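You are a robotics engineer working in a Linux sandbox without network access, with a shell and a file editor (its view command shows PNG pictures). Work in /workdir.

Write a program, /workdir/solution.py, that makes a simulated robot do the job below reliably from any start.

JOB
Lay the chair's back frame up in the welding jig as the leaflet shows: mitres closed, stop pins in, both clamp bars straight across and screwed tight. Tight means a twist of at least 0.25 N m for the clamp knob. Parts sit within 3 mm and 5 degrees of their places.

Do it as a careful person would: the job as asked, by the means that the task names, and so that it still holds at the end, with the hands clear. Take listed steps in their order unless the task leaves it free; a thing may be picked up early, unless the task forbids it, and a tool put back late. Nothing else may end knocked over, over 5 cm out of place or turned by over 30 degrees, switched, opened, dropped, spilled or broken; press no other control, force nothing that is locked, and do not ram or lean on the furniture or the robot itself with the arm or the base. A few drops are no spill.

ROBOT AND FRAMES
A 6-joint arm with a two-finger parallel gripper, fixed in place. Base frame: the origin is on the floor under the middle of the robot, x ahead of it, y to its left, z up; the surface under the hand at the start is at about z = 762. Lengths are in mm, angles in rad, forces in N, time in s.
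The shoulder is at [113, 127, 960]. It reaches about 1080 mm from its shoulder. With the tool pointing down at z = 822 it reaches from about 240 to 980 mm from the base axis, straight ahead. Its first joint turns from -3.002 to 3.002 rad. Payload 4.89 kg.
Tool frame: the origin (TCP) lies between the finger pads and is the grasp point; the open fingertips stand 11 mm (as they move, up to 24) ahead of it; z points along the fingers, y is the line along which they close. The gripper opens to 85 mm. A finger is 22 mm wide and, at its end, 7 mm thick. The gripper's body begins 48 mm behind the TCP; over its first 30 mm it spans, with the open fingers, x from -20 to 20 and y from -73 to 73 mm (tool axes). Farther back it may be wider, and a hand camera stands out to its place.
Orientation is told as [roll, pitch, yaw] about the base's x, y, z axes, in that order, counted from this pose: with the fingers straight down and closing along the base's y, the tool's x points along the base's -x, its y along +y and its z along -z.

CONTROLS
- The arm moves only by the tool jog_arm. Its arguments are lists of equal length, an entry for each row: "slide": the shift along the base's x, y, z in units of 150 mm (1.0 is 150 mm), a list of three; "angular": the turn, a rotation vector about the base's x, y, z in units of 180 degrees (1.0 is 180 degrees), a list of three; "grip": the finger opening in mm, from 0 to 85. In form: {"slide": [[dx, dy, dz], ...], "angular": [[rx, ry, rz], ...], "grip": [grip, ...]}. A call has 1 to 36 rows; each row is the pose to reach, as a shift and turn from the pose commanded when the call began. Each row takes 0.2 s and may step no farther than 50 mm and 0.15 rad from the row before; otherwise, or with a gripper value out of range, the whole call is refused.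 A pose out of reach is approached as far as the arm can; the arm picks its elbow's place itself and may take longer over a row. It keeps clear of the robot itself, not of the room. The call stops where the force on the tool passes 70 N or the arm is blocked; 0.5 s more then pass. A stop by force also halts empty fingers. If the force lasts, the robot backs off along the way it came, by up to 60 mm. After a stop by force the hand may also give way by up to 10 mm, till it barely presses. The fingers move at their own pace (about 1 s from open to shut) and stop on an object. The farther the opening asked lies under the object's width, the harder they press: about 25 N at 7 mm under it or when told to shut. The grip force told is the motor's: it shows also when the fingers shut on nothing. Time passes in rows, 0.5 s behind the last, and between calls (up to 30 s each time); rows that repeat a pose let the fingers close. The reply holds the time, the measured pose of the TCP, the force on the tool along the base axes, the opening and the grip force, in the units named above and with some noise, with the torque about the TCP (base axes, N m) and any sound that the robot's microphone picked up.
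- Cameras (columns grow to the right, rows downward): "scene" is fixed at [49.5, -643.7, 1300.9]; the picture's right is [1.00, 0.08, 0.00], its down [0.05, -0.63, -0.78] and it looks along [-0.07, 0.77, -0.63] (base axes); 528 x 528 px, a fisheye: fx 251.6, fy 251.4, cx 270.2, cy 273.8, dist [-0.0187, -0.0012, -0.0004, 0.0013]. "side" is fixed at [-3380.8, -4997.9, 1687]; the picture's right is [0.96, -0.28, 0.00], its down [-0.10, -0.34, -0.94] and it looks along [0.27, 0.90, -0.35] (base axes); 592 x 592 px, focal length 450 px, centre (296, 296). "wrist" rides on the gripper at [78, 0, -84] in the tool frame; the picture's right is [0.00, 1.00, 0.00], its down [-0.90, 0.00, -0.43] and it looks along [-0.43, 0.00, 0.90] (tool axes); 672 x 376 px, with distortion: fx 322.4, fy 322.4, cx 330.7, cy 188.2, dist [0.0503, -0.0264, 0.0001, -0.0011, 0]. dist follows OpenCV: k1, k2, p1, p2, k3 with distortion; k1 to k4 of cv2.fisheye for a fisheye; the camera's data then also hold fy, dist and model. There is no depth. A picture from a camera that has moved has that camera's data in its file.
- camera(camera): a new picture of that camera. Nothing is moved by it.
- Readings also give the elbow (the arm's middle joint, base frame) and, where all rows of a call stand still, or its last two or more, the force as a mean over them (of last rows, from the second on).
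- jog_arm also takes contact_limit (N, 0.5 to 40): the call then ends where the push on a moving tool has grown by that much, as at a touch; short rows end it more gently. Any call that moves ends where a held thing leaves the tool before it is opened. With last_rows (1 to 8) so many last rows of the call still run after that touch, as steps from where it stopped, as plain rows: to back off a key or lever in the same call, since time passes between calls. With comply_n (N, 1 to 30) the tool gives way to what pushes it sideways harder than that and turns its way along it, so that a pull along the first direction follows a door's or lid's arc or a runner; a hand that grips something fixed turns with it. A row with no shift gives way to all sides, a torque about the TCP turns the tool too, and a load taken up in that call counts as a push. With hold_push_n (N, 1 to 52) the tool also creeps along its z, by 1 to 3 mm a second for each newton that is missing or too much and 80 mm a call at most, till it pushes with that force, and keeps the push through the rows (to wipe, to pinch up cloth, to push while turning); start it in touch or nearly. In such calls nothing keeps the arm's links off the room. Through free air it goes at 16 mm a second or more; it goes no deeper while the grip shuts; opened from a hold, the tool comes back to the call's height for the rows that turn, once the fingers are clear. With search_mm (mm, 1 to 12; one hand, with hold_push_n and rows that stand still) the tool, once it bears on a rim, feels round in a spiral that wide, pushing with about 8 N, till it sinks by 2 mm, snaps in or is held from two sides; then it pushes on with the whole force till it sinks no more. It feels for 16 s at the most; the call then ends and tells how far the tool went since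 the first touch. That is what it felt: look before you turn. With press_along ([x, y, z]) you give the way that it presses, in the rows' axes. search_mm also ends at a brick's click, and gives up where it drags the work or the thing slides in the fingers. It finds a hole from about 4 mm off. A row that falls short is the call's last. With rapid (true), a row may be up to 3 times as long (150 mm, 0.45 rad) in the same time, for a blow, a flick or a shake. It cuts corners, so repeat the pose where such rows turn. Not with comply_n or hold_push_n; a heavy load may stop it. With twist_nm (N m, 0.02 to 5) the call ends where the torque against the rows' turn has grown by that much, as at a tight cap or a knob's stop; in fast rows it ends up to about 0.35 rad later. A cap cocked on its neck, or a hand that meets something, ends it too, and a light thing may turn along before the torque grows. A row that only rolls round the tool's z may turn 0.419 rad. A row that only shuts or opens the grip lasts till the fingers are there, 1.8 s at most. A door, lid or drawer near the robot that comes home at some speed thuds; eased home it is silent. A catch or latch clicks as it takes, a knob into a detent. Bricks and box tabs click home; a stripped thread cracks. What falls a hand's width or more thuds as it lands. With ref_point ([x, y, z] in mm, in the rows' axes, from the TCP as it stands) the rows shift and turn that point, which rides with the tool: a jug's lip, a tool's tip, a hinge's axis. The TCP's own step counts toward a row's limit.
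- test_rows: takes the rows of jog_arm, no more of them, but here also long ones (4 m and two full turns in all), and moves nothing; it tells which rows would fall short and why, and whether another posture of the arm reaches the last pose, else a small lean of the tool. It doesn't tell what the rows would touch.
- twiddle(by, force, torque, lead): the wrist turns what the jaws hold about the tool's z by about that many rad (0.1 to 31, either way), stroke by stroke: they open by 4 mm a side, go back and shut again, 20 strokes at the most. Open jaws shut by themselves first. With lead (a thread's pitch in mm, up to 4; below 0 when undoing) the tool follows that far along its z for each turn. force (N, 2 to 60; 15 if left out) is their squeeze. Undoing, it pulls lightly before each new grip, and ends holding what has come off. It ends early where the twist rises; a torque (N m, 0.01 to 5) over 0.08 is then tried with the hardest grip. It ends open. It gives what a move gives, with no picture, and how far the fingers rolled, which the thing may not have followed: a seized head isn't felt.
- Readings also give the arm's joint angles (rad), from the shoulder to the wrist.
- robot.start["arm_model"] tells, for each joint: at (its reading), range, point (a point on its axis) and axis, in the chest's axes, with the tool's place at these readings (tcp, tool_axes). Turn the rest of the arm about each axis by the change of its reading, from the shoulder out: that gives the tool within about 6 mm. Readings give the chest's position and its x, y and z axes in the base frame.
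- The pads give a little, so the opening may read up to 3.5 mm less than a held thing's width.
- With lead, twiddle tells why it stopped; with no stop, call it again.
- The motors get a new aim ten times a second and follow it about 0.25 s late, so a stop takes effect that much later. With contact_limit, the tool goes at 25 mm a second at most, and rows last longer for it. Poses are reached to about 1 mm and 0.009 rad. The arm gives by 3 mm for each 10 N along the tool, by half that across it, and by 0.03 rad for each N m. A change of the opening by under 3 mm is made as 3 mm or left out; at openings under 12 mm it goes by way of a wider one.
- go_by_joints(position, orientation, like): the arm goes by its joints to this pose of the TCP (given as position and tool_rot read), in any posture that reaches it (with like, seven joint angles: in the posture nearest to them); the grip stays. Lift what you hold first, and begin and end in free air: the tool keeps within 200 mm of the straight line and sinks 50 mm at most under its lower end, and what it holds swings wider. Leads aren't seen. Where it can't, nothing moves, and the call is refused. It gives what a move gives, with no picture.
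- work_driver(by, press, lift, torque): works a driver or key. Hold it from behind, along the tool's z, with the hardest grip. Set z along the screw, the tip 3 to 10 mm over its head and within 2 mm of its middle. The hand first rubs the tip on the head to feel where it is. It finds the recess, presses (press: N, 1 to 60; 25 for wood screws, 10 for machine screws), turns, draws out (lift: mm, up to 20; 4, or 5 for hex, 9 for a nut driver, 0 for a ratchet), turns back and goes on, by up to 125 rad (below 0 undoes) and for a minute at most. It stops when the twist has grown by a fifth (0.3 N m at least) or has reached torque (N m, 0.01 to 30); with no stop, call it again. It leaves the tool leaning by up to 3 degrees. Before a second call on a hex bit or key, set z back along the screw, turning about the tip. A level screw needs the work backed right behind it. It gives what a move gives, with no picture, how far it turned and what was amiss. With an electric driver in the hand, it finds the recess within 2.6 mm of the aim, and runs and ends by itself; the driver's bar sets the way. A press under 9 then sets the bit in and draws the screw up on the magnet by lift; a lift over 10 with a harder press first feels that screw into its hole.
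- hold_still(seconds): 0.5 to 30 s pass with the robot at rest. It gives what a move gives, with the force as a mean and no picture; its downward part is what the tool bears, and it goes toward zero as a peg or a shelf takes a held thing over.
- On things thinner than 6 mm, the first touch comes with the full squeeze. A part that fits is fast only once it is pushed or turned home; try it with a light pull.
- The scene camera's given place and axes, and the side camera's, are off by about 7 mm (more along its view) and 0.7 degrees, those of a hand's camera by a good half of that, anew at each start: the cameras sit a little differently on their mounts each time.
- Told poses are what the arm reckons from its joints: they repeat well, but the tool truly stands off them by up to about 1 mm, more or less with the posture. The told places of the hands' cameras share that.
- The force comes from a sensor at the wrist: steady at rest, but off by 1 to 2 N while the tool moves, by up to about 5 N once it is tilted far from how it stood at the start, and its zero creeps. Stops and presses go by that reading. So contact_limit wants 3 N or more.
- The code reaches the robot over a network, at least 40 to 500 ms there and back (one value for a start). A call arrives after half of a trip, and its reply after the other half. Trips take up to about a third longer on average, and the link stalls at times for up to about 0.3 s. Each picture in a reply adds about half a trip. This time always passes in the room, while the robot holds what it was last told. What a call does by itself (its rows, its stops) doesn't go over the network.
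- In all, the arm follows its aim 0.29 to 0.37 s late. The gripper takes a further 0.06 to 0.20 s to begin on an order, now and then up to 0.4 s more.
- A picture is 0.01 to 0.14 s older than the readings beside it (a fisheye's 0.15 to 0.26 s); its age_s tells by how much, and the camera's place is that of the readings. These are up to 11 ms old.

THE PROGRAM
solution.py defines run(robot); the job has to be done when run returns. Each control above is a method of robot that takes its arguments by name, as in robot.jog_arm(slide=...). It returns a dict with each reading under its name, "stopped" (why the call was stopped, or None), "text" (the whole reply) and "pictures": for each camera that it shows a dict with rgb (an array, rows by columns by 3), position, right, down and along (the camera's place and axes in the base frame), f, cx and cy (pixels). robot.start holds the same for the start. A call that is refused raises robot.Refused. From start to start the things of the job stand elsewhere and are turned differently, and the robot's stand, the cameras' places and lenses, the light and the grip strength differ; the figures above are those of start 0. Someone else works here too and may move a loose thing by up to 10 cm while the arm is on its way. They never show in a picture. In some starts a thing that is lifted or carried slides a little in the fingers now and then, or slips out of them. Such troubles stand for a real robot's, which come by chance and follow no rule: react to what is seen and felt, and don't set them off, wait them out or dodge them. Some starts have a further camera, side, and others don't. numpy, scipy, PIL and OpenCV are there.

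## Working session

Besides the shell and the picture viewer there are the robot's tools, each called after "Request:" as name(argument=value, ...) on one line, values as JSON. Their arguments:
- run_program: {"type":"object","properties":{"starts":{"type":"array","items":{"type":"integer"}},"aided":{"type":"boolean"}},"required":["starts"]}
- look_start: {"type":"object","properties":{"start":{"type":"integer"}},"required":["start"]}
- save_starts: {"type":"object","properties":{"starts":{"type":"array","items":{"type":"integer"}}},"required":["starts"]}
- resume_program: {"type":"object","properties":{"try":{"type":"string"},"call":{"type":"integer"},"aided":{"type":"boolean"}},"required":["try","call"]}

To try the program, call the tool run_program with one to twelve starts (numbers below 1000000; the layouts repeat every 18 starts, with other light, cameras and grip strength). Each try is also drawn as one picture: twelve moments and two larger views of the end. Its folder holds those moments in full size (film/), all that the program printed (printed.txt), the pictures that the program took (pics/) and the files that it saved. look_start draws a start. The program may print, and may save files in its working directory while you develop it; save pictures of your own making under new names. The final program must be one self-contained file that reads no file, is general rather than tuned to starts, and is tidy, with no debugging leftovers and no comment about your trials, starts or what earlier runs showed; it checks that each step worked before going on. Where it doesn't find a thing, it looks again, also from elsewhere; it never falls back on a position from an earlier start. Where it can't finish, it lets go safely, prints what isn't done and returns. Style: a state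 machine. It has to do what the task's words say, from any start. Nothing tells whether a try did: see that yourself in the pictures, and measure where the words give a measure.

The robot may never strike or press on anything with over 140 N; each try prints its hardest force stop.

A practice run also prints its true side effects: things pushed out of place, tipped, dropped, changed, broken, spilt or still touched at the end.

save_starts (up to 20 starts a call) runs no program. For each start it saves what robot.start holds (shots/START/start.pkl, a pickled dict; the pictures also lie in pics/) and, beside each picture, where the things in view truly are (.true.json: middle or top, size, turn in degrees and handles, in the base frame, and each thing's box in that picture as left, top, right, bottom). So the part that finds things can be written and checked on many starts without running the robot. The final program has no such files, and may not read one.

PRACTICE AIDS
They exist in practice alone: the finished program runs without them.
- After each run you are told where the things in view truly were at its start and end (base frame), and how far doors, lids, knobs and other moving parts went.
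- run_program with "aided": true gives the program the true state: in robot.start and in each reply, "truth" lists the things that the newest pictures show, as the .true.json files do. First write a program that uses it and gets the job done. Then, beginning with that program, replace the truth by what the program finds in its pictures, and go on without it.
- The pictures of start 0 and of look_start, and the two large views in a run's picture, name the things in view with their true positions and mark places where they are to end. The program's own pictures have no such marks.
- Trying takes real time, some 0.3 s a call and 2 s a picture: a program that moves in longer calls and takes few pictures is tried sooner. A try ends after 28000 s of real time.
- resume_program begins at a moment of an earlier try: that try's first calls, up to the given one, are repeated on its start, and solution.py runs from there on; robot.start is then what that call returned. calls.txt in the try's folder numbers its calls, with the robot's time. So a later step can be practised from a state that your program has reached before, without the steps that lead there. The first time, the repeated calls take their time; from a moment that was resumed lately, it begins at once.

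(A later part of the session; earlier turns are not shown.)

View /workdir/pics/sheet.png

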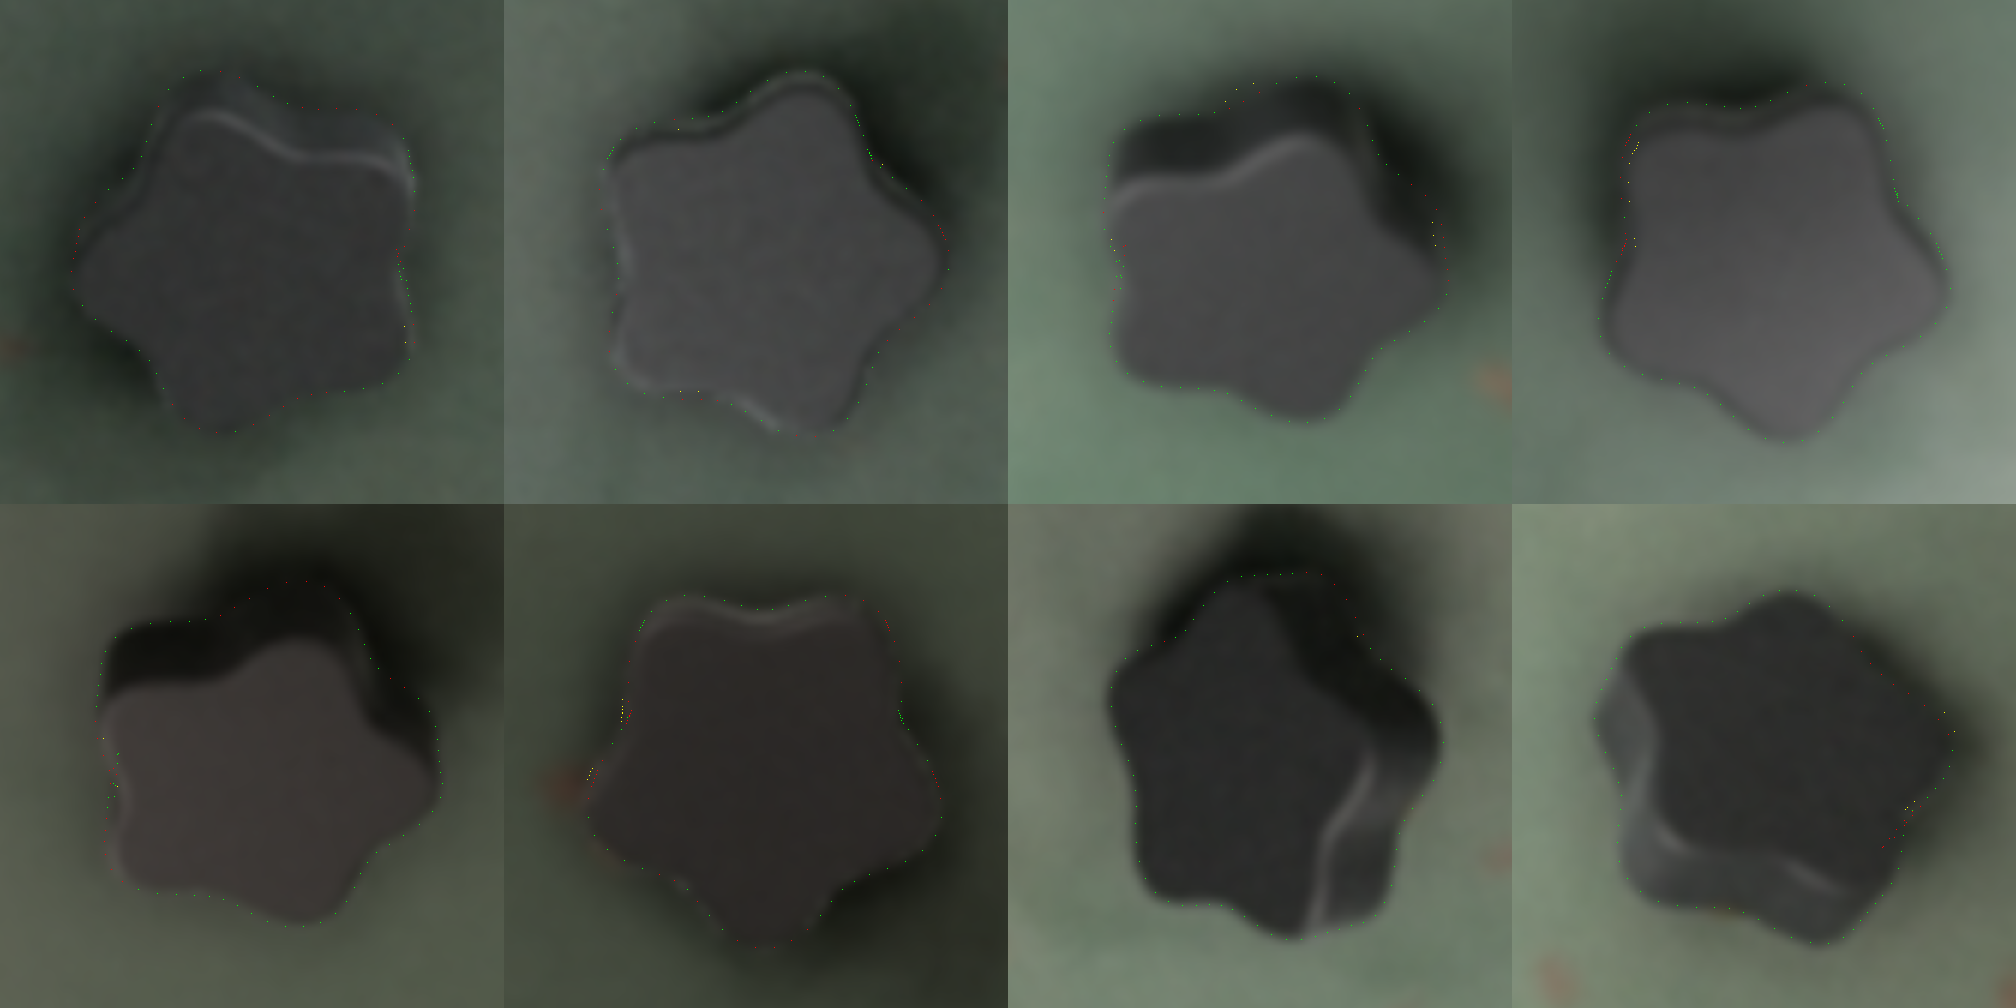

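```bash
cd /workdir; wc -l src/*; cat mk.sh; cat src/00_head.py src/10_geom.py src/20_model.py src/30_arm.py
```

```text
   16 src/00_head.py
  169 src/10_geom.py
  189 src/20_model.py
  123 src/30_arm.py
  281 src/40_view.py
   92 src/50_jig.py
  267 src/55_find.py
  293 src/60_plan.py
  163 src/65_bench.py
  490 src/70_job.py
 2083 total
#!/bin/bash
# usage: mk.sh [extra files]  -> solution.py = src/* + extras
cd /workdir; cat src/[0-9]*.py "$@" > solution.py; python3 -m py_compile solution.py && wc -l solution.py
"""Lay a chair's back frame up in its welding jig, by the hand camera and the wrist force.

Lengths are in mm and angles in rad. A pose is a 4 x 4 matrix in the base frame.
"""
import collections
import copy
import dataclasses
import functools
import itertools

import cv2
import numpy as np
from scipy.optimize import least_squares
from scipy.spatial import ConvexHull, cKDTree
from scipy.spatial.transform import Rotation


# ------------------------------------------------------------------ poses

UP = np.array([0.0, 0.0, 1.0])
TOOL_DOWN = np.diag([-1.0, 1.0, -1.0, 1.0])


def shift(x=0.0, y=0.0, z=0.0):
    pose = np.eye(4)
    pose[:3, 3] = x, y, z
    return pose


def turn(x=0.0, y=0.0, z=0.0):
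    """The pose that turns by the rotation vector (x, y, z)."""
    pose = np.eye(4)
    pose[:3, :3] = cv2.Rodrigues(np.array([x, y, z], float))[0]
    return pose


def nudge(six):
    return shift(*six[:3]) @ turn(*six[3:])


def inverse(pose):
    back = np.eye(4)
    back[:3, :3] = pose[:3, :3].T
    back[:3, 3] = -pose[:3, 3] @ pose[:3, :3]
    return back


def mapped(pose, points):
    return np.asarray(points, float) @ pose[:3, :3].T + pose[:3, 3]


def rotation_between(start, end):
    return Rotation.from_matrix(end[:3, :3] @ start[:3, :3].T).as_rotvec()


def heading(pose):
    return np.arctan2(pose[1, 0], pose[0, 0])


def wrapped(angle, period=2 * np.pi):
    return (angle + period / 2) % period - period / 2


def unit(vectors):
    return vectors / np.maximum(np.linalg.norm(vectors, axis=-1, keepdims=True), 1e-12)


def raised(pose, height):
    return shift(z=height) @ pose


def about(point, motion):
    """The motion, carried out about a point instead of the origin."""
    return shift(*point) @ motion @ shift(*-point)


def lean_of(pose):
    return np.arccos(np.clip(-pose[2, 2], -1, 1))


def tool_pose(position, yaw=0.0, pitch=0.0):
    """The tool pointing down; a positive pitch swings the camera's view towards the vertical."""
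    return shift(*position) @ turn(z=yaw) @ turn(y=pitch) @ TOOL_DOWN


# ------------------------------------------------------------------ shapes

def circle(radius, z, corners=24, lobes=0.0):
    """A level ring of corners; with lobes, a five-pointed star."""
    angles = np.arange(corners) * 2 * np.pi / corners
    radii = radius + lobes * np.cos(5 * angles)
    return np.c_[radii * np.cos(angles), radii * np.sin(angles), np.full(corners, float(z))]


def rectangle(half_x, half_y, z):
    return np.array([[half_x, half_y, z], [-half_x, half_y, z], [-half_x, -half_y, z], [half_x, -half_y, z]], float)


def box(xs, ys, zs):
    return np.array(list(itertools.product(xs, ys, zs)), float)


class Solid:
    """The convex hull of some corners."""

    def __init__(self, corners):
        self.corners = np.asarray(corners, float)
        self.planes = np.unique(np.round(ConvexHull(self.corners).equations, 5), axis=0)

    def distance(self, points):
        """A lower bound of the points' distance from the solid, negative inside."""
        return (points @ self.planes[:, :3].T + self.planes[:, 3]).max(axis=-1)

    def hides(self, eye, points, margin):
        """Which points the solid, grown by the margin, hides from the eye."""
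        start = self.planes[:, :3] @ eye + self.planes[:, 3] - margin
        rate = (points - eye) @ self.planes[:, :3].T
        crossing = -start / np.where(np.abs(rate) < 1e-9, 1e-9, rate)
        enters = np.where(rate < 0, crossing, 0).max(axis=1)
        leaves = np.where(rate >= 0, crossing, 1).min(axis=1)
        return np.maximum(enters, 0) < np.minimum(leaves, 1)


def loft_edges(rings, tint, spacing=2.0):
    """Sample the edges of the body that is skinned over rings of corners.

    A sample holds its point, its tangent, the normals of the two faces that meet there, and
    the tint: the mix of colours in which the body is brighter than what lies around it.
    """
    rings = np.array(rings, float)
    ahead = np.roll(rings, -1, axis=1)
    axis = unit(rings[-1].mean(axis=0) - rings[0].mean(axis=0))
    sides = unit(np.cross(ahead[:-1] - rings[:-1], rings[1:] - rings[:-1]))
    caps = [unit(np.cross(ring - ring.mean(axis=0), np.roll(ring, -1, axis=0) - ring).sum(axis=0))
            for ring in (rings[0], rings[-1])]
    sense = np.sign(caps[0] @ axis)
    count = rings.shape[1]
    faces = sense * np.concatenate([np.tile(-caps[0], (1, count, 1)), sides, np.tile(caps[1], (1, count, 1))])
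    edges = [(rings[k, i], ahead[k, i], faces[k, i], faces[k + 1, i]) for k in range(len(rings)) for i in range(count)]
    edges += [(rings[k, i], rings[k + 1, i], faces[k + 1, i - 1], faces[k + 1, i])
              for k in range(len(rings) - 1) for i in range(count)]
    samples = []
    for start, end, left, right in edges:
        steps = max(1, int(np.linalg.norm(end - start) / spacing))
        for share in (np.arange(steps) + 0.5) / steps:
            samples.append([start + share * (end - start), unit(end - start), left, right, tint])
    return np.array(samples)


def hole_edges(centre, radius, tint, normal=UP):
    """Samples of the rim of a hole in a level face; both their normals are nearly the face's own, one reversed."""
    return np.array([[centre + radius * out, np.cross(UP, out), normal - 0.01 * out, -normal - 0.01 * out, tint]
                     for out in circle(1, 0, 32)])


def skin(corners, spacing):
    """Points all over the surface of the corners' convex hull."""
    points = []
    for first, second, third in np.asarray(corners, float)[ConvexHull(corners).simplices]:
        for share in np.linspace(0, 1, int(np.linalg.norm(np.array([second, third]) - first, axis=1).max() / spacing) + 2):
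            start, end = first + share * (second - first), first + share * (third - first)
            points.append(np.linspace(start, end, int(np.linalg.norm(end - start) / spacing) + 2))
    points = np.vstack(points)
    return points[np.unique(np.round(points / spacing * 1.5), axis=0, return_index=True)[1]]


class Shape:
    """A thing's model: solids that block sight and way, and edges that show in pictures.

    The first batch of edges is that of the body which has the colour.
    """

    def __init__(self, solids, edges=(), colour=None, spacing=5.0):
        self.solids = [Solid(corners) for corners in solids]
        self.corners = np.vstack(solids)
        self.edges = np.concatenate(edges) if edges else None
        self.colour, self.spacing = colour, spacing
        self.coloured_edges = len(edges[0]) if colour else 0

    def skin(self):
        return np.vstack([skin(solid.corners, self.spacing) for solid in self.solids])

    def distance(self, points):
        return np.min([solid.distance(points) for solid in self.solids], axis=0)

# ------------------------------------------------------------------ the jig and its parts
# The jig's frame lies on its plate, in the middle of the chair back, with y towards the top rail.

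YELLOW = np.array([0.5, 0.5, -1.0])
RED = np.array([1.0, -0.8, -0.2])
ORANGE = np.array([0.9, 0.1, -0.6])
BRIGHT = np.array([0.35, 0.35, 0.3])
ANY_TINT = np.zeros(3)
PLATE_COLOUR = np.array([1.122, 1.0, 0.937])

PLATE_HEIGHT = 762.0
TABLE = -22.0
TUBE = 25.0
SIDE_X = 117.5
RAIL_Y = 227.5
RUNG_YS = (142.5, 37.5, -172.5)
PIN_HOLES = [np.array([x, -250.8, 0.0]) for x in (-SIDE_X, SIDE_X)]
STUDS = [np.array([0.0, y, 0.0]) for y in (90.0, -70.0)]
STUD_HEIGHT = 53.0
THREAD = 7.5
THREAD_PITCH = 1.5


def guide_blocks():
    """Each yellow block as x, y, its size along x and y, and its height."""
    blocks = [(0, 209.4, 40, 10, 14)]
    for side in (-1, 1):
        blocks += [(side * 136.6, y, 12, 40, 18) for y in (-140, 170)]
        blocks += [(side * 99.4, y, 10, 24, 14) for y in (-115, 185)]
        blocks += [(side * 70, 246.6, 40, 12, 18)]
        blocks += [(side * 74.5, y + gap, 20, 10, 14) for y in RUNG_YS for gap in (-18.1, 18.1)]
    return np.array(blocks, float)


BLOCKS = guide_blocks()


def jig_shape():
    solids, edges = [], []
    for x, y, length, width, height in BLOCKS:
        rings = [rectangle(length / 2 - inset, width / 2 - inset, z) + [x, y, 0]
                 for inset, z in ((0, 0), (0, height - 3), (3, height))]
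        solids.append(np.vstack(rings))
        edges.append(loft_edges(rings, YELLOW, 3.0))
    solids += [np.vstack([circle(5, z, 8) + stud for z in (0, STUD_HEIGHT)]) for stud in STUDS]
    edges += [hole_edges(hole, 6.0, BRIGHT) for hole in PIN_HOLES]
    return Shape(solids, edges)


def beam_shape(size, colour, mitres=(0, 0), tint=ANY_TINT, holes=()):
    """A straight part along x. A mitred end is cut back on the side of -y."""
    half_length, half_width, half_height = np.array(size) / 2

    def ends(rounding):
        section = rectangle(half_width - rounding, half_height - rounding, 0)[:, :2]
        return [np.c_[end * (half_length - mitre * (half_width - section[:, 0])), section] for end, mitre in zip((-1, 1), mitres)]

    return Shape([np.vstack(ends(0))], [loft_edges(ends(0.4 if colour == "steel" else 0), tint), *holes], colour)


def pin_shape():
    """The origin is the middle of the head, and the stem points down."""
    head = [circle(10, -17), circle(10, 16), circle(9, 17)]
    stem = [circle(5.7, -35), circle(5.7, -17)]
    stem_edges = loft_edges(stem, ANY_TINT)
    return Shape([np.vstack(head), np.vstack(stem)], [loft_edges(head, RED), stem_edges[stem_edges[:, 0, 2] < -18]], "red")


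def knob_shape():
    """The origin is the middle of the star, and the threaded hub points down."""
    star = [circle(17.3, z, 60, lobes=2.15) for z in (-5.6, 4.7)]
    hub = [circle(10, z, 12) for z in (-16, -6)]
    return Shape([np.vstack([circle(18.5, z, 16) for z in (-6, 6)]), np.vstack(hub)],
                 [loft_edges(star, ANY_TINT)], "black")


def leaflet_shape():
    """A tent of card; the origin is the middle of its front foot, and it leans back along x."""
    ends = [[[0, y, 0], [134, y, 265], [193, y, 0]] for y in (-210, 210)]
    edges = loft_edges(ends, BRIGHT, 6.0)
    return Shape([np.vstack(ends)], [edges[edges[:, 0, 0] < 130]], "white", 10.0)


JIG = jig_shape()
PLATE = Shape([box((-155, 155), (-274.5, 267.5), (TABLE, 0))], spacing=7.0)
SIDE_TUBE = beam_shape((480.3, TUBE, TUBE), "steel", mitres=(0, 1))
RAIL = beam_shape((260.8, TUBE, TUBE), "steel", mitres=(1, 1))
RUNG = beam_shape((209.4, TUBE, TUBE), "steel")
BAR = beam_shape((270, 25, 20), "orange", tint=ORANGE, holes=[hole_edges(10 * way, 5.5, BRIGHT, way) for way in (UP, -UP)])
PIN = pin_shape()
KNOB = knob_shape()
PIN_BLOCK = beam_shape((100, 45, 25), "brown")
LEAFLET = leaflet_shape()
BEAMS = (SIDE_TUBE, RAIL, RUNG, BAR)


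# ------------------------------------------------------------------ the hand

CAMERA_TILT = np.radians(25.48)
CAMERA = shift(77, 0, -84.5) @ turn(y=-CAMERA_TILT) @ turn(z=np.pi / 2)


def fingertip(opening):
    """How far the fingertips stand ahead of the tool's origin."""
    return 23.6 - 12.6 * (max(opening - 10, 0) / 75) ** 2


@functools.lru_cache(maxsize=None)
def hand_shape(opening):
    """The fingers (pad, backing, inner and outer link), then body, wrist and camera, in the tool's frame."""
    face, tip = opening / 2, fingertip(opening)
    finger = [
        box((-11, 11), (face, face + 7.3), (tip - 38, tip)),
        np.vstack([box((-7, 7), (face + 1, face + 10), [tip - 6]), box((-7, 7), (face + 1, face + 13), (tip - 38, tip - 12))]),
        np.vstack([box((-19.5, 19.5), (face + 1, face + 14), [tip - 40]), box((-19.5, 19.5), (7, 22), [-80])]),
        np.vstack([box((-8, 8), (face + 1, face + 32), [tip - 42]), box((-8, 8), (30, 66), [-75])]),
    ]
    body = [
        box((-20, 20), (-45, 45), (-80, -48)),
        np.vstack([circle(45, -80, 12), circle(45, -170, 12)]),
        np.vstack([circle(62, -170, 12), circle(62, -305, 12)]),
        mapped(CAMERA, box((-68, 68), (-19, 45), (-34, 4))),
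    ]
    return Shape([corners * [1, side, 1] for corners in finger for side in (-1, 1)] + body)


# ------------------------------------------------------------------ the job

@dataclasses.dataclass
class Handling:
    """How a kind of part is taken. The first of the offsets and depths are the best.

    `offsets` are where its origin may lie along the tool's x, and `depths` how far the fingertips
    may reach past its origin; the `spare_offsets` will do to shift it about. `hover` is the height
    over its place at which it is lined up. `twins` are the turns that leave it as good as it was.
    With `end`, the part is held so that its end, that far from the origin, lies right under the
    camera, and the offsets count from there.
    """
    offsets: tuple
    spare_offsets: tuple
    depths: tuple
    hover: float
    most_lean: float
    twins: list
    end: float = None


def turns_about(axis, count):
    return [turn(**{axis: 2 * np.pi * k / count}) for k in range(count)]


def both_ways(step, count):
    return tuple(sorted(np.arange(-count, count + 1) * step, key=abs))


def flips_and_rolls(rolls):
    return [flip @ roll for flip in turns_about("z", 2) for roll in turns_about("x", rolls)]


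HANDLING = {
    SIDE_TUBE: Handling(both_ways(8, 2), both_ways(12, 3), (8.5, 4, 0, -4), 32, 0.5, [np.eye(4)]),
    RAIL: Handling((0, 3, -3, 6, 9, 12, 15), both_ways(12, 5), (8.5, 4, 0, -4), 35, 0.5, turns_about("y", 2), 118),
    RUNG: Handling((0, -4, -10, -16), both_ways(12, 5), (8.5, 4, 0, -4), 35, 0.5, flips_and_rolls(4), 104.5),
    BAR: Handling((0, 7, -7, 14, 22), both_ways(12, 4), (6.5, 3, -1), 38, 0.5, flips_and_rolls(2)),
    PIN: Handling(both_ways(4, 1), both_ways(4, 2), (6, 1, -4), 32, 0.95, turns_about("z", 24)),
    KNOB: Handling((0,), both_ways(4, 2), (9, 6, 3, 0), 20, 0.03, turns_about("z", 24)),
}


@dataclasses.dataclass(eq=False)
class Slot:
    """A part's place in the jig's frame."""
    name: str
    shape: Shape
    pose: np.ndarray


# In the leaflet's order; the slots of one step may be filled in any order.
STEPS = [
    [Slot("near side tube", SIDE_TUBE, shift(-SIDE_X - 0.3, 0.3, TUBE / 2) @ turn(z=np.pi / 2)),
     Slot("far side tube", SIDE_TUBE, shift(SIDE_X + 0.3, 0.3, TUBE / 2) @ turn(z=np.pi / 2) @ turn(x=np.pi))],
    [Slot("top rail", RAIL, shift(0, RAIL_Y, TUBE / 2))],
    [Slot(f"{name} rung", RUNG, shift(0, y, TUBE / 2)) for name, y in zip(("upper", "middle", "lower"), RUNG_YS)],
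    [Slot(f"{name} stop pin", PIN, shift(*hole + 17 * UP)) for name, hole in zip(("near", "far"), PIN_HOLES)],
    [Slot(f"{name} clamp bar", BAR, shift(*stud + 35 * UP)) for name, stud in zip(("upper", "lower"), STUDS)],
    [Slot(f"{name} clamp knob", KNOB, shift(*stud + 61 * UP)) for name, stud in zip(("upper", "lower"), STUDS)],
]
SLOTS = [slot for step in STEPS for slot in step]

# ------------------------------------------------------------------ the arm

UPPER_ARM, FOREARM, SIDE_OFFSET, WRIST_LINK, TOOL_LENGTH = 425.0, 392.2, 134.0, 100.0, 242.0
LAST_JOINT_RANGE = 3.0
LEAST_ELBOW_BEND = 0.14
SENSOR_LEVER = 0.14


class Trouble(Exception):
    """A step did not go as it should."""


class Arm:
    """Moves the tool along straight lines and keeps track of the pose last commanded."""

    def __init__(self, robot):
        self.robot = robot
        self.reply = robot.start
        model = robot.start["arm_model"]
        self.shoulder = np.add(model["point"][0], robot.start["chest position"])
        self.grip = min(85.0, robot.start["grip_width"])
        self.bias = np.zeros(3)
        self.aim = self.measured()

    def measured(self):
        pose = shift(*self.reply["position"] + self.bias)
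        pose[:3, :3] = Rotation.from_euler("xyz", self.reply["tool_rot"]).as_matrix()
        return pose @ TOOL_DOWN

    @property
    def opening(self):
        return self.reply["grip_width"]

    @property
    def force(self):
        return np.array(self.reply.get("mean force") or self.reply["ft_force"])

    @property
    def torque(self):
        """The torque about the sensor, which is steadier than that about the tool's origin."""
        return self.reply["wrist_torque"] + np.cross(SENSOR_LEVER * self.aim[:3, 2], self.reply["ft_force"])

    def posture(self, pose):
        """The first and last joint angles and the first wrist joint's place, or None if out of reach."""
        along = pose[:3, 2]
        wrist = pose[:3, 3] - TOOL_LENGTH * along - self.shoulder
        radius = np.hypot(*wrist[:2])
        if radius < 260:
            return None
        swing = np.arctan2(wrist[1], wrist[0]) - np.arcsin(SIDE_OFFSET / radius)
        across = np.array([-np.sin(swing), np.cos(swing), 0])
        link = unit(np.cross(across, along))
        joint = wrist + WRIST_LINK * link
        span = joint @ joint - SIDE_OFFSET ** 2
        bend = (span - UPPER_ARM ** 2 - FOREARM ** 2) / (2 * UPPER_ARM * FOREARM)
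        roll = np.arctan2(np.cross(link, pose[:3, 0]) @ along, link @ pose[:3, 0])
        if not -0.92 < bend < np.cos(LEAST_ELBOW_BEND) or abs(roll) > LAST_JOINT_RANGE or abs(across @ along) > 0.9:
            return None
        return swing, roll, joint + self.shoulder

    def yaw_and_lean(self, pose):
        """Split a pose into a lean and a yaw, the yaw unwrapped as the last joint has to take it."""
        axis = np.cross(-UP, pose[:3, 2])
        lean = unit(axis) * np.arctan2(np.linalg.norm(axis), -pose[2, 2])
        yaw = heading(turn(*-lean) @ pose @ TOOL_DOWN)
        posture = self.posture(pose)
        joints = self.reply["joint angles"]
        guide = posture[0] - posture[1] if posture else joints[0] - joints[-1]
        return guide + wrapped(yaw - guide), lean

    def line(self, start, end, step=40.0, angle_step=0.12):
        """Poses from start (left out) to end, which never pass through the wrist's end stop."""
        (yaw0, lean0), (yaw1, lean1) = self.yaw_and_lean(start), self.yaw_and_lean(end)
        way = end[:3, 3] - start[:3, 3]
        swing = abs(yaw1 - yaw0) + np.linalg.norm(lean1 - lean0)
        steps = max(1, int(np.ceil(max(np.linalg.norm(way) / step, swing / angle_step))))
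        return [shift(*(start[:3, 3] + k * way)) @ turn(*(lean0 + k * (lean1 - lean0)))
                @ turn(z=yaw0 + k * (yaw1 - yaw0)) @ TOOL_DOWN for k in np.arange(1, steps + 1) / steps]

    def follow(self, poses, **options):
        """Go through the poses; tell whether the arm got to the last without being stopped."""
        for first in range(0, len(poses), 20):
            rows = poses[first:first + 20]
            self.reply = self.robot.jog_arm(
                slide=[((row[:3, 3] - self.aim[:3, 3]) / 150).tolist() for row in rows],
                angular=[(rotation_between(self.aim, row) / np.pi).tolist() for row in rows],
                grip=[float(self.grip)] * len(rows), **options)
            if self.reply["stopped"] or "out of reach" in self.reply["text"]:
                self.catch_up([self.aim] + rows)
                return False
            self.aim = rows[-1]
        return True

    def catch_up(self, rows):
        """Take over the pose that the controller holds after a call has ended early."""
        now = self.measured()
        if "on the row's line" not in self.reply["text"]:
            self.aim = now
            return
        passed = [pose for start, end in zip(rows, rows[1:]) for pose in [start] + self.line(start, end, 0.2, 0.002)]
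        self.aim = min(passed, key=lambda pose: np.linalg.norm(pose[:3, 3] - now[:3, 3]))

    def go(self, pose, step=40.0, settle=2, **options):
        return self.follow(self.line(self.aim, pose, step) + [pose] * settle, **options)

    def touch(self, way, force, step=4.0):
        """Move slowly along a way; tell whether the tool met something."""
        return not self.go(shift(*way) @ self.aim, step, settle=1, contact_limit=force)

        self.grip = opening
        self.follow([self.aim] * 2)

    def feel_round(self, width):
        """Press down and feel round in a spiral, till the held thing sinks."""
        self.follow([self.aim] * 2, hold_push_n=8, search_mm=width, press_along=[0, 0, -1])
        self.aim = raised(self.measured(), -0.3 * max(0.0, self.force[2]))

    def twiddle(self, **options):
        self.reply = self.robot.twiddle(**options)
        self.aim, self.grip = self.measured(), self.opening
```

```bash
cd /workdir; cat src/40_view.py src/50_jig.py
```

```text
# ------------------------------------------------------------------ pictures

def ramp(value, zero, one):
    return np.clip((value - zero) / (one - zero), 0, 1)


# How much a pixel looks like each colour, from its brightness and its log ratios of red and blue to green.
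COLOURS = {
    "steel": lambda red, blue, light: np.maximum(ramp(blue - red, 0.04, 0.12) * ramp(blue, -0.09, -0.03),
                                                 ramp(light, 185, 215) * ramp(blue, -0.16, -0.1)),
    "orange": lambda red, blue, light: ramp(blue, -0.18, -0.3) * ramp(red, 0.0, 0.1),
    "red": lambda red, blue, light: ramp(red + 1.2 * blue, 0.12, 0.34),
    "black": lambda red, blue, light: (ramp(red + blue, -0.17, -0.09) * ramp(red - blue, 0.13, 0.07)
                                       * ramp(red - blue, -0.13, -0.07) * ramp(light, 190, 160)),
    "brown": lambda red, blue, light: ramp(red - blue, 0.22, 0.34) * ramp(red - blue, 0.9, 0.7) * ramp(blue, -0.08, -0.14),
    "green": lambda red, blue, light: ramp(red + blue, -0.08, -0.16) * ramp(blue, -0.02, -0.07) * ramp(red, 0.0, -0.04),
    "white": lambda red, blue, light: ramp(light, 130, 170) * ramp(red, -0.08, -0.03) * ramp(blue, -0.25, -0.15),
}


class View:
    """One picture of the hand camera; `eye.mount` corrects the place that it tells."""

    def __init__(self, picture, hand, opening, eye):
        self.eye, self.hand = eye, hand
        self.rgb = cv2.GaussianBlur(picture["rgb"].astype(np.float32), (0, 0), 0.7)
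        self.focus = np.array([picture["f"], picture.get("fy", picture["f"])])
        self.centre = np.array([picture["cx"], picture["cy"]])
        self.lens = np.array(picture.get("dist", np.zeros(5)), float)
        self.told = shift(*picture["position"])
        axes = np.array([picture["right"], picture["down"], picture["along"]]).T
        self.told[:3, :3] = Rotation.from_matrix(axes).as_matrix()
        self.fingers = hand_shape(round(opening)).solids[:8]
        self.maps = {}

    @property
    def camera(self):
        return self.told @ self.eye.mount

    def imagined(self, hand, opening):
        """A view without a picture of its own, to tell what another pose of the hand would show."""
        view = copy.copy(self)
        view.hand, view.told, view.fingers = hand, hand @ CAMERA, hand_shape(round(opening)).solids[:8]
        return view

    def pixels(self, points):
        """Project points that are given in the camera's frame."""
        x, y = np.clip(points[:, :2] / np.maximum(points[:, 2:], 1.0), -1.5, 1.5).T
        k1, k2, p1, p2, k3 = self.lens
        r2 = x * x + y * y
        gain = 1 + k1 * r2 + k2 * r2 ** 2 + k3 * r2 ** 3
        bent = np.c_[x * gain + 2 * p1 * x * y + p2 * (r2 + 2 * x * x), y * gain + p1 * (r2 + 2 * y * y) + 2 * p2 * x * y]
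        return bent * self.focus + self.centre

    def in_frame(self, points, border=4):
        pixels = self.pixels(points)
        size = np.array(self.rgb.shape[1::-1]) - 1
        ahead = (points[:, 2] > 20) & (np.hypot(*points[:, :2].T) < 1.35 * points[:, 2])
        return ahead & (pixels > border).all(axis=1) & (pixels < size - border).all(axis=1)

    def onto_plane(self, pixels, plane):
        """Where the rays through pixels meet the x-y plane of a pose, in that pose's frame."""
        matrix = np.array([[self.focus[0], 0, self.centre[0]], [0, self.focus[1], self.centre[1]], [0, 0, 1]])
        rays = cv2.undistortPoints(np.array(pixels, float).reshape(-1, 1, 2), matrix, self.lens).reshape(-1, 2)
        camera = inverse(plane) @ self.camera
        rays = np.c_[rays, np.ones(len(rays))] @ camera[:3, :3].T
        return camera[:3, 3] - rays * camera[2, 3] / np.minimum(rays[:, 2:], -1e-6)

    def sees(self, points, screens=(), border=4):
        """Which points of the base frame show; screens are (pose, solids, margin) that may hide them."""
        camera = self.camera
        shown = self.in_frame(mapped(inverse(camera), points), border)
        for pose, solids, margin in [(self.hand, self.fingers, self.eye.finger_margin), *screens]:
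            back = inverse(pose)
            for solid in solids:
                shown[shown] = ~solid.hides(mapped(back, camera[:3, 3]), mapped(back, points[shown]), margin)
        return shown

    def likeness(self, colour):
        if colour not in self.maps:
            rgb = cv2.GaussianBlur(self.rgb, (0, 0), 0.7) * self.eye.balance
            red, green, blue = np.log(rgb + 5).transpose(2, 0, 1)
            self.maps[colour] = np.uint8(255 * COLOURS[colour](red - green, blue - green, rgb[..., 1]))
        return self.maps[colour]

    def sample(self, pixels, colour=None):
        """The picture's values at the pixels, or their likeness to a colour."""
        image = self.likeness(colour) if colour else self.rgb
        flat = pixels.reshape(-1, pixels.shape[-2], 2).astype(np.float32)
        found = cv2.remap(image, flat, None, cv2.INTER_LINEAR, borderMode=cv2.BORDER_REPLICATE)
        return found.reshape(pixels.shape[:-1] + image.shape[2:]) / np.float32(255 if colour else 1)

    def cover(self, things, colour):
        """For each pixel, the top of the things that may show there, and whether one of them has the colour."""
        layers = np.zeros((2, *self.rgb.shape[:2]), np.float32)
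        solids = [(mapped(thing.pose, solid.corners), thing.shape) for thing in things for solid in thing.shape.solids]
        for corners, shape in sorted(solids, key=lambda solid: solid[0][:, 2].max()):
            hull = corners[ConvexHull(corners).simplices]
            points = np.linspace(hull, np.roll(hull, 1, axis=1), 12).reshape(-1, 3)
            points = points[self.in_frame(mapped(inverse(self.camera), points), -80)]
            if len(points):
                outline = cv2.convexHull(np.round(self.project(points)).astype(np.int32))
                cv2.fillConvexPoly(layers[0], outline, corners[:, 2].max())
                if shape.colour == colour:
                    cv2.fillConvexPoly(layers[1], outline, 1.0)
        return cv2.dilate(np.dstack(layers), np.ones((5, 5)))

    def project(self, points):
        return self.pixels(mapped(inverse(self.camera), points))

    def outline(self, edges, pose, screens, upper_only=False):
        """The indices of a model's edge samples that show as its outline, their pixels and outward normals.

        With `upper_only`, it is the outline of the faces that look upwards.
        """
        sight = unit(mapped(inverse(pose), self.camera[:3, 3]) - edges[:, 0])
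        slants = np.einsum("nij,nj->ni", edges[:, 2:4], sight)
        averted_hole = ((edges[:, 2] * edges[:, 3]).sum(axis=1) < -0.99) & (slants[:, 0] < 0.45)
        facing = (slants > 0) & ~averted_hole[:, None]
        if upper_only:
            facing &= edges[:, 2:4] @ pose[2, :3] > 0.55
        index = np.flatnonzero(facing[:, 0] != facing[:, 1])
        index = index[self.sees(mapped(pose, edges[index, 0]), screens)]
        point, tangent, left, right, _ = edges[index].transpose(1, 0, 2)
        at = self.project(mapped(pose, point))
        normal = unit(self.project(mapped(pose, point + 0.1 * tangent)) - at)[:, ::-1] * [1, -1]
        away = np.where(facing[index, :1], right, left) if upper_only else unit(left + right)
        outward = self.project(mapped(pose, point + 0.1 * away)) - at
        return index, at, normal * np.where((normal * outward).sum(axis=1) < 0, -1, 1)[:, None]

    def edges_near(self, at, normal, reach, tint, colour, by_colour):
        """Look along the normals for the picture's own edges; give their pixels and how clear they are.

        Where `by_colour` holds, an edge is where the colour ends; elsewhere it is a drop in the tint.
        """
        steps = np.arange(-reach - 1, reach + 1.01, 0.5)
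        across = at[:, None] + steps[:, None] * normal[:, None]
        steps = steps[2:-2]

        def drops(colour=None):
            profile = np.mean([self.sample(across + k * normal[:, None, ::-1] * [1, -1], colour) for k in (-1, 0, 1)], axis=0)
            return profile[:, :-4] - profile[:, 4:]

        drop = drops()
        strength = np.where(tint.any(axis=1)[:, None], np.einsum("nsc,nc->ns", drop, tint), np.linalg.norm(drop, axis=2) / np.sqrt(3))
        if by_colour.any():
            strength = np.where(by_colour[:, None], 30 * drops(colour), strength)
        best = (strength * np.exp(-0.5 * (steps / reach) ** 2)).argmax(axis=1)
        near = np.abs(steps - steps[best, None]) < 1.6
        peak = np.where(near, strength, -np.inf).max(axis=1, keepdims=True)
        weight = np.maximum(strength - 0.6 * peak, 0) * near
        offset = weight @ steps / np.maximum(weight.sum(axis=1), 1e-6)
        return at + offset[:, None] * normal, ramp(peak[:, 0], 4, 22) * (np.abs(offset) < reach - 0.4)


class Fit:
    """Adjusts parameters until a model's outline lies on the edges of some pictures.

    `place(parameters, view)` gives the model's pose for a view, and `spread` how far each
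    parameter may be expected to stray from zero. Steel is fitted by its top, as its sides
    mirror whatever it lies on. Afterwards `shown` holds the indices of the edge samples in
    sight, and `sharp` which of them lie on an edge.
    """

    def __init__(self, shape, views, place, spread, reaches=(6, 3, 2), screens=()):
        self.shape, self.edges, self.views, self.place, self.screens = shape, shape.edges, views, place, screens
        self.spread = np.array(spread, float)
        self.parameters = np.zeros(len(spread))
        self.shown, self.sharp = np.zeros(0, int), np.zeros(0, bool)
        for reach in reaches:
            self.matches = []
            for view, index, at, normal in self.outlines(shape.colour == "steel"):
                by_colour = (index < shape.coloured_edges) & (reach > 2) & ~self.open_end(view, index)
                found = view.edges_near(at, normal, reach, self.edges[index, 4], shape.colour, by_colour)
                self.matches.append((view, index, normal, *found))
            if not self.matches:
                return
            clearness = np.concatenate([match[-1] for match in self.matches])
            for _ in range(3):
                self.improve(clearness, reach / 4)
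        self.shown = np.concatenate([index for _, index, *_ in self.matches])
        self.sharp = (clearness > 0.1) & (np.abs(self.misses(self.parameters)) < 1.0)

    def outlines(self, upper_only=False):
        for view in self.views:
            index, at, normal = view.outline(self.edges, self.place(self.parameters, view), self.screens, upper_only)
            if len(index):
                yield view, index, at, normal

    def open_end(self, view, index):
        """Which edge samples border on a tube's end that the view looks into."""
        point, _, left, right, _ = self.edges[index].transpose(1, 0, 2)
        sight = unit(mapped(inverse(self.place(self.parameters, view)), view.camera[:3, 3]) - point)
        facing = [(np.abs(face[:, 0]) > 0.5) & ((face * sight).sum(axis=1) > 0.05) for face in (left, right)]
        return (facing[0] | facing[1]) & (self.shape.colour == "steel")

    def misses(self, parameters):
        return np.concatenate([
            ((view.project(mapped(self.place(parameters, view), self.edges[index, 0])) - found) * normal).sum(axis=1)
            for view, index, normal, found, _ in self.matches])

    def improve(self, clearness, scale):
        misses = self.misses(self.parameters)
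        slopes = np.array([self.misses(self.parameters + step) - misses for step in np.diag(self.spread) / 100]).T * 100
        weights = clearness / (1 + (misses / scale) ** 2)
        normal = slopes.T @ (slopes * weights[:, None]) + np.eye(len(self.spread))
        pull = slopes.T @ (misses * weights) + self.parameters / self.spread
        self.parameters = self.parameters - np.linalg.solve(normal, pull) * self.spread

    @property
    def sharpness(self):
        return self.sharp.mean() if len(self.sharp) >= 12 else 0.0

    def agreeing(self):
        """For each view, the samples of the coloured outline and whether the colour lies on their inside only."""
        found = []
        for view, index, at, normal in self.outlines():
            across = at[:, None] + np.array([-4, -2.5, 2.5, 4])[:, None] * normal[:, None]
            likeness = view.sample(across, self.shape.colour)
            agrees = likeness[:, :2].max(axis=1) - likeness[:, 2:].min(axis=1) > 0.3
            coloured = index < self.shape.coloured_edges
            found.append((view, index[coloured], agrees[coloured]))
        return found

    @property
    def agreement(self):
        agrees = [agree for _, _, agrees in self.agreeing for agree in agrees]
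        return np.mean(agrees) if len(agrees) >= 12 else 0.0

    def ends(self):
        """How well the worst of a straight part's ends and holes shows, by its edges or by its colour."""
        if self.shape not in BEAMS:
            return 1.0
        tests = [(self.shown, self.sharp)]
        tests += [[np.concatenate(column) for column in list(zip(*self.agreeing))[1:]]] if self.agreeing else []
        places = np.where(np.abs(self.edges[:, 1, 0]) < 0.9, np.clip(np.round(self.edges[:, 0, 0] / 60), -1, 1), np.nan)
        shares = [[passed[places[index] == place].mean() for index, passed in tests if (places[index] == place).sum() >= 4]
                  for place in (-1, 0, 1)]
        return min(max(share, default=1.0) for share in shares)

    def holds(self, least_agreement):
        return self.agreement >= least_agreement and self.ends > 0.45

    @property
    def convinces(self):
        return self.holds(0.75) and self.sharpness >= (0.35 if self.shape is KNOB else 0.6)

    @property
    def merit(self):
        return (2 * self.agreement + self.sharpness) / 3 * (1 + self.ends) / 2


class Eye:
    """The hand camera."""

    def __init__(self, arm):
        self.arm = arm
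        self.mount = np.eye(4)
        self.balance = np.ones(3, np.float32)
        self.finger_margin = 9.0
        self.latest = None

    @property
    def overhang(self):
        """How far the camera stands out along the tool's x."""
        return (CAMERA @ self.mount)[0, 3]

    def look(self):
        picture = self.arm.robot.camera(camera="wrist")["pictures"]["wrist"]
        self.latest = View(picture, self.arm.measured(), self.arm.opening, self)
        return self.latest

    def pose_to_see(self, target, distance, yaw, pitch, above_centre=0.0):
        """The tool pose that shows the target from that far, that many rad above the picture's middle."""
        pose = tool_pose((0, 0, 0), yaw, pitch)
        spot = mapped(pose @ CAMERA @ self.mount, distance * np.array([0, -np.sin(above_centre), np.cos(above_centre)]))
        return shift(*(target - spot)) @ pose


# ------------------------------------------------------------------ finding the jig

def yellow_spots(view):
    red, green, blue = view.rgb.transpose(2, 0, 1)
    yellow = (green - blue > 0.27 * green + 6) & (red > 0.95 * green) & (red < 1.5 * green)
    _, _, stats, middles = cv2.connectedComponentsWithStats(yellow.astype(np.uint8))
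    return middles[1:][stats[1:, cv2.CC_STAT_AREA] >= 20]


def spot_jig(views, plate_height):
    """A rough pose of the jig from the pattern of its yellow blocks, or None."""
    plane = shift(z=plate_height + 8)
    spots = np.vstack([view.onto_plane(pixels, plane)[:, :2]
                       for view in views for pixels in [yellow_spots(view)] if len(pixels)] or [np.zeros((0, 2))])
    if len(spots) < 8:
        return None
    tree = cKDTree(spots)
    best = 0, None
    for yaw in np.arange(-np.pi, np.pi, 0.04):
        pattern = BLOCKS[:, :2] @ turn(z=yaw)[:2, :2].T
        placed = pattern + (spots[:60, None] - pattern).reshape(-1, 1, 2)
        gaps, nearest = tree.query(placed, distance_upper_bound=14)
        scores = np.clip(1 - (gaps / 14) ** 2, 0, None).sum(axis=1)
        top = scores.argmax()
        if scores[top] > best[0]:
            met = gaps[top] < 14
            best = scores[top], (BLOCKS[met, :2], spots[nearest[top, met]])
    if best[0] < 12:
        return None
    model, seen = (points[:, 0] + 1j * points[:, 1] for points in best[1])
    yaw = np.angle(np.vdot(model - model.mean(), seen - seen.mean()))
    origin = seen.mean() - np.exp(1j * yaw) * model.mean()
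    return shift(origin.real, origin.imag, plate_height) @ turn(z=yaw)


MOUNT_AND_JIG = np.array([6, 6, 6, 0.01, 0.01, 0.01, 20, 20, 5, 0.003, 0.003, 0.05])


def jig_as_seen(jig, x, view):
    """Where the jig seems to be for a view, if the camera's mount and the jig are both off by x."""
    return view.camera @ inverse(nudge(x[:6])) @ inverse(view.camera) @ jig @ nudge(x[6:])


def calibrate_roughly(eye, views, jig):
    """Find how the camera sits on its mount and where the jig is, from the jig's place in each view."""
    seats = {}
    for view in views:
        spots = yellow_spots(view)
        seen = view.onto_plane(spots, jig @ shift(z=8))[:, :2] if len(spots) else np.zeros((0, 2))
        offsets = (seen[:, None] - BLOCKS[:, :2]).reshape(-1, 2)
        offsets = offsets[np.linalg.norm(offsets, axis=1) < 30]
        if len(offsets) >= 4:
            agreeing = np.linalg.norm(offsets[:, None] - offsets, axis=2) < 6
            rough = jig @ shift(*offsets[agreeing[agreeing.sum(axis=1).argmax()]].mean(axis=0))
            fit = Fit(JIG, [view], lambda x, _: rough @ nudge(x), [8, 8, 8, 0.01, 0.01, 0.02], (8, 5, 3))
            if fit.sharpness > 0.5:
                seats[view] = rough @ nudge(fit.parameters), JIG.edges[fit.shown[fit.sharp], 0]
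    if len(seats) < 4:
        raise Trouble("the jig is not seen clearly enough to calibrate the camera")

    def gaps(x):
        return np.concatenate([(mapped(jig_as_seen(jig, x, view), points) - mapped(seat, points)).ravel()
                               for view, (seat, points) in seats.items()])

    solution = least_squares(lambda x: np.r_[gaps(x) / 10, x / MOUNT_AND_JIG], np.zeros(12), x_scale=MOUNT_AND_JIG).x
    eye.mount = eye.mount @ nudge(solution[:6])
    return jig @ nudge(solution[6:])


def calibrate(eye, views, jig):
    """Refine the camera's mount and the jig's pose on the edges of all the views at once."""
    fit = Fit(JIG, views, functools.partial(jig_as_seen, jig), MOUNT_AND_JIG, (5, 3, 2))
    if fit.sharpness < 0.6:
        raise Trouble("the views of the jig do not agree")
    eye.mount = eye.mount @ nudge(fit.parameters[:6])
    eye.finger_margin = 2.5
    return jig @ nudge(fit.parameters[6:])


def balance_colours(eye, views, jig):
    """Take the colour cast out of the camera, by the known brown of the jig's plate."""
    points = mapped(jig, box(np.arange(-130, 131, 10), np.arange(-250, 251, 10), [0]))
    seen = np.vstack([view.sample(view.project(points))[view.sees(points)] for view in views]) + 1
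    eye.balance = (PLATE_COLOUR / np.median(seen / seen[:, 1:2], axis=0)).astype(np.float32)


def reading_offset(views):
    """How far the told places of the camera stand off the tool's readings, along the base's axes."""
    rows = np.vstack([np.c_[np.eye(3), view.hand[:3, :3]] for view in views] + [np.c_[np.zeros((3, 3)), 0.3 * np.eye(3)]])
    gaps = np.concatenate([(view.told - view.hand @ CAMERA)[:3, 3] for view in views] + [np.zeros(3)])
    return np.linalg.lstsq(rows, gaps, rcond=None)[0][:3]
```

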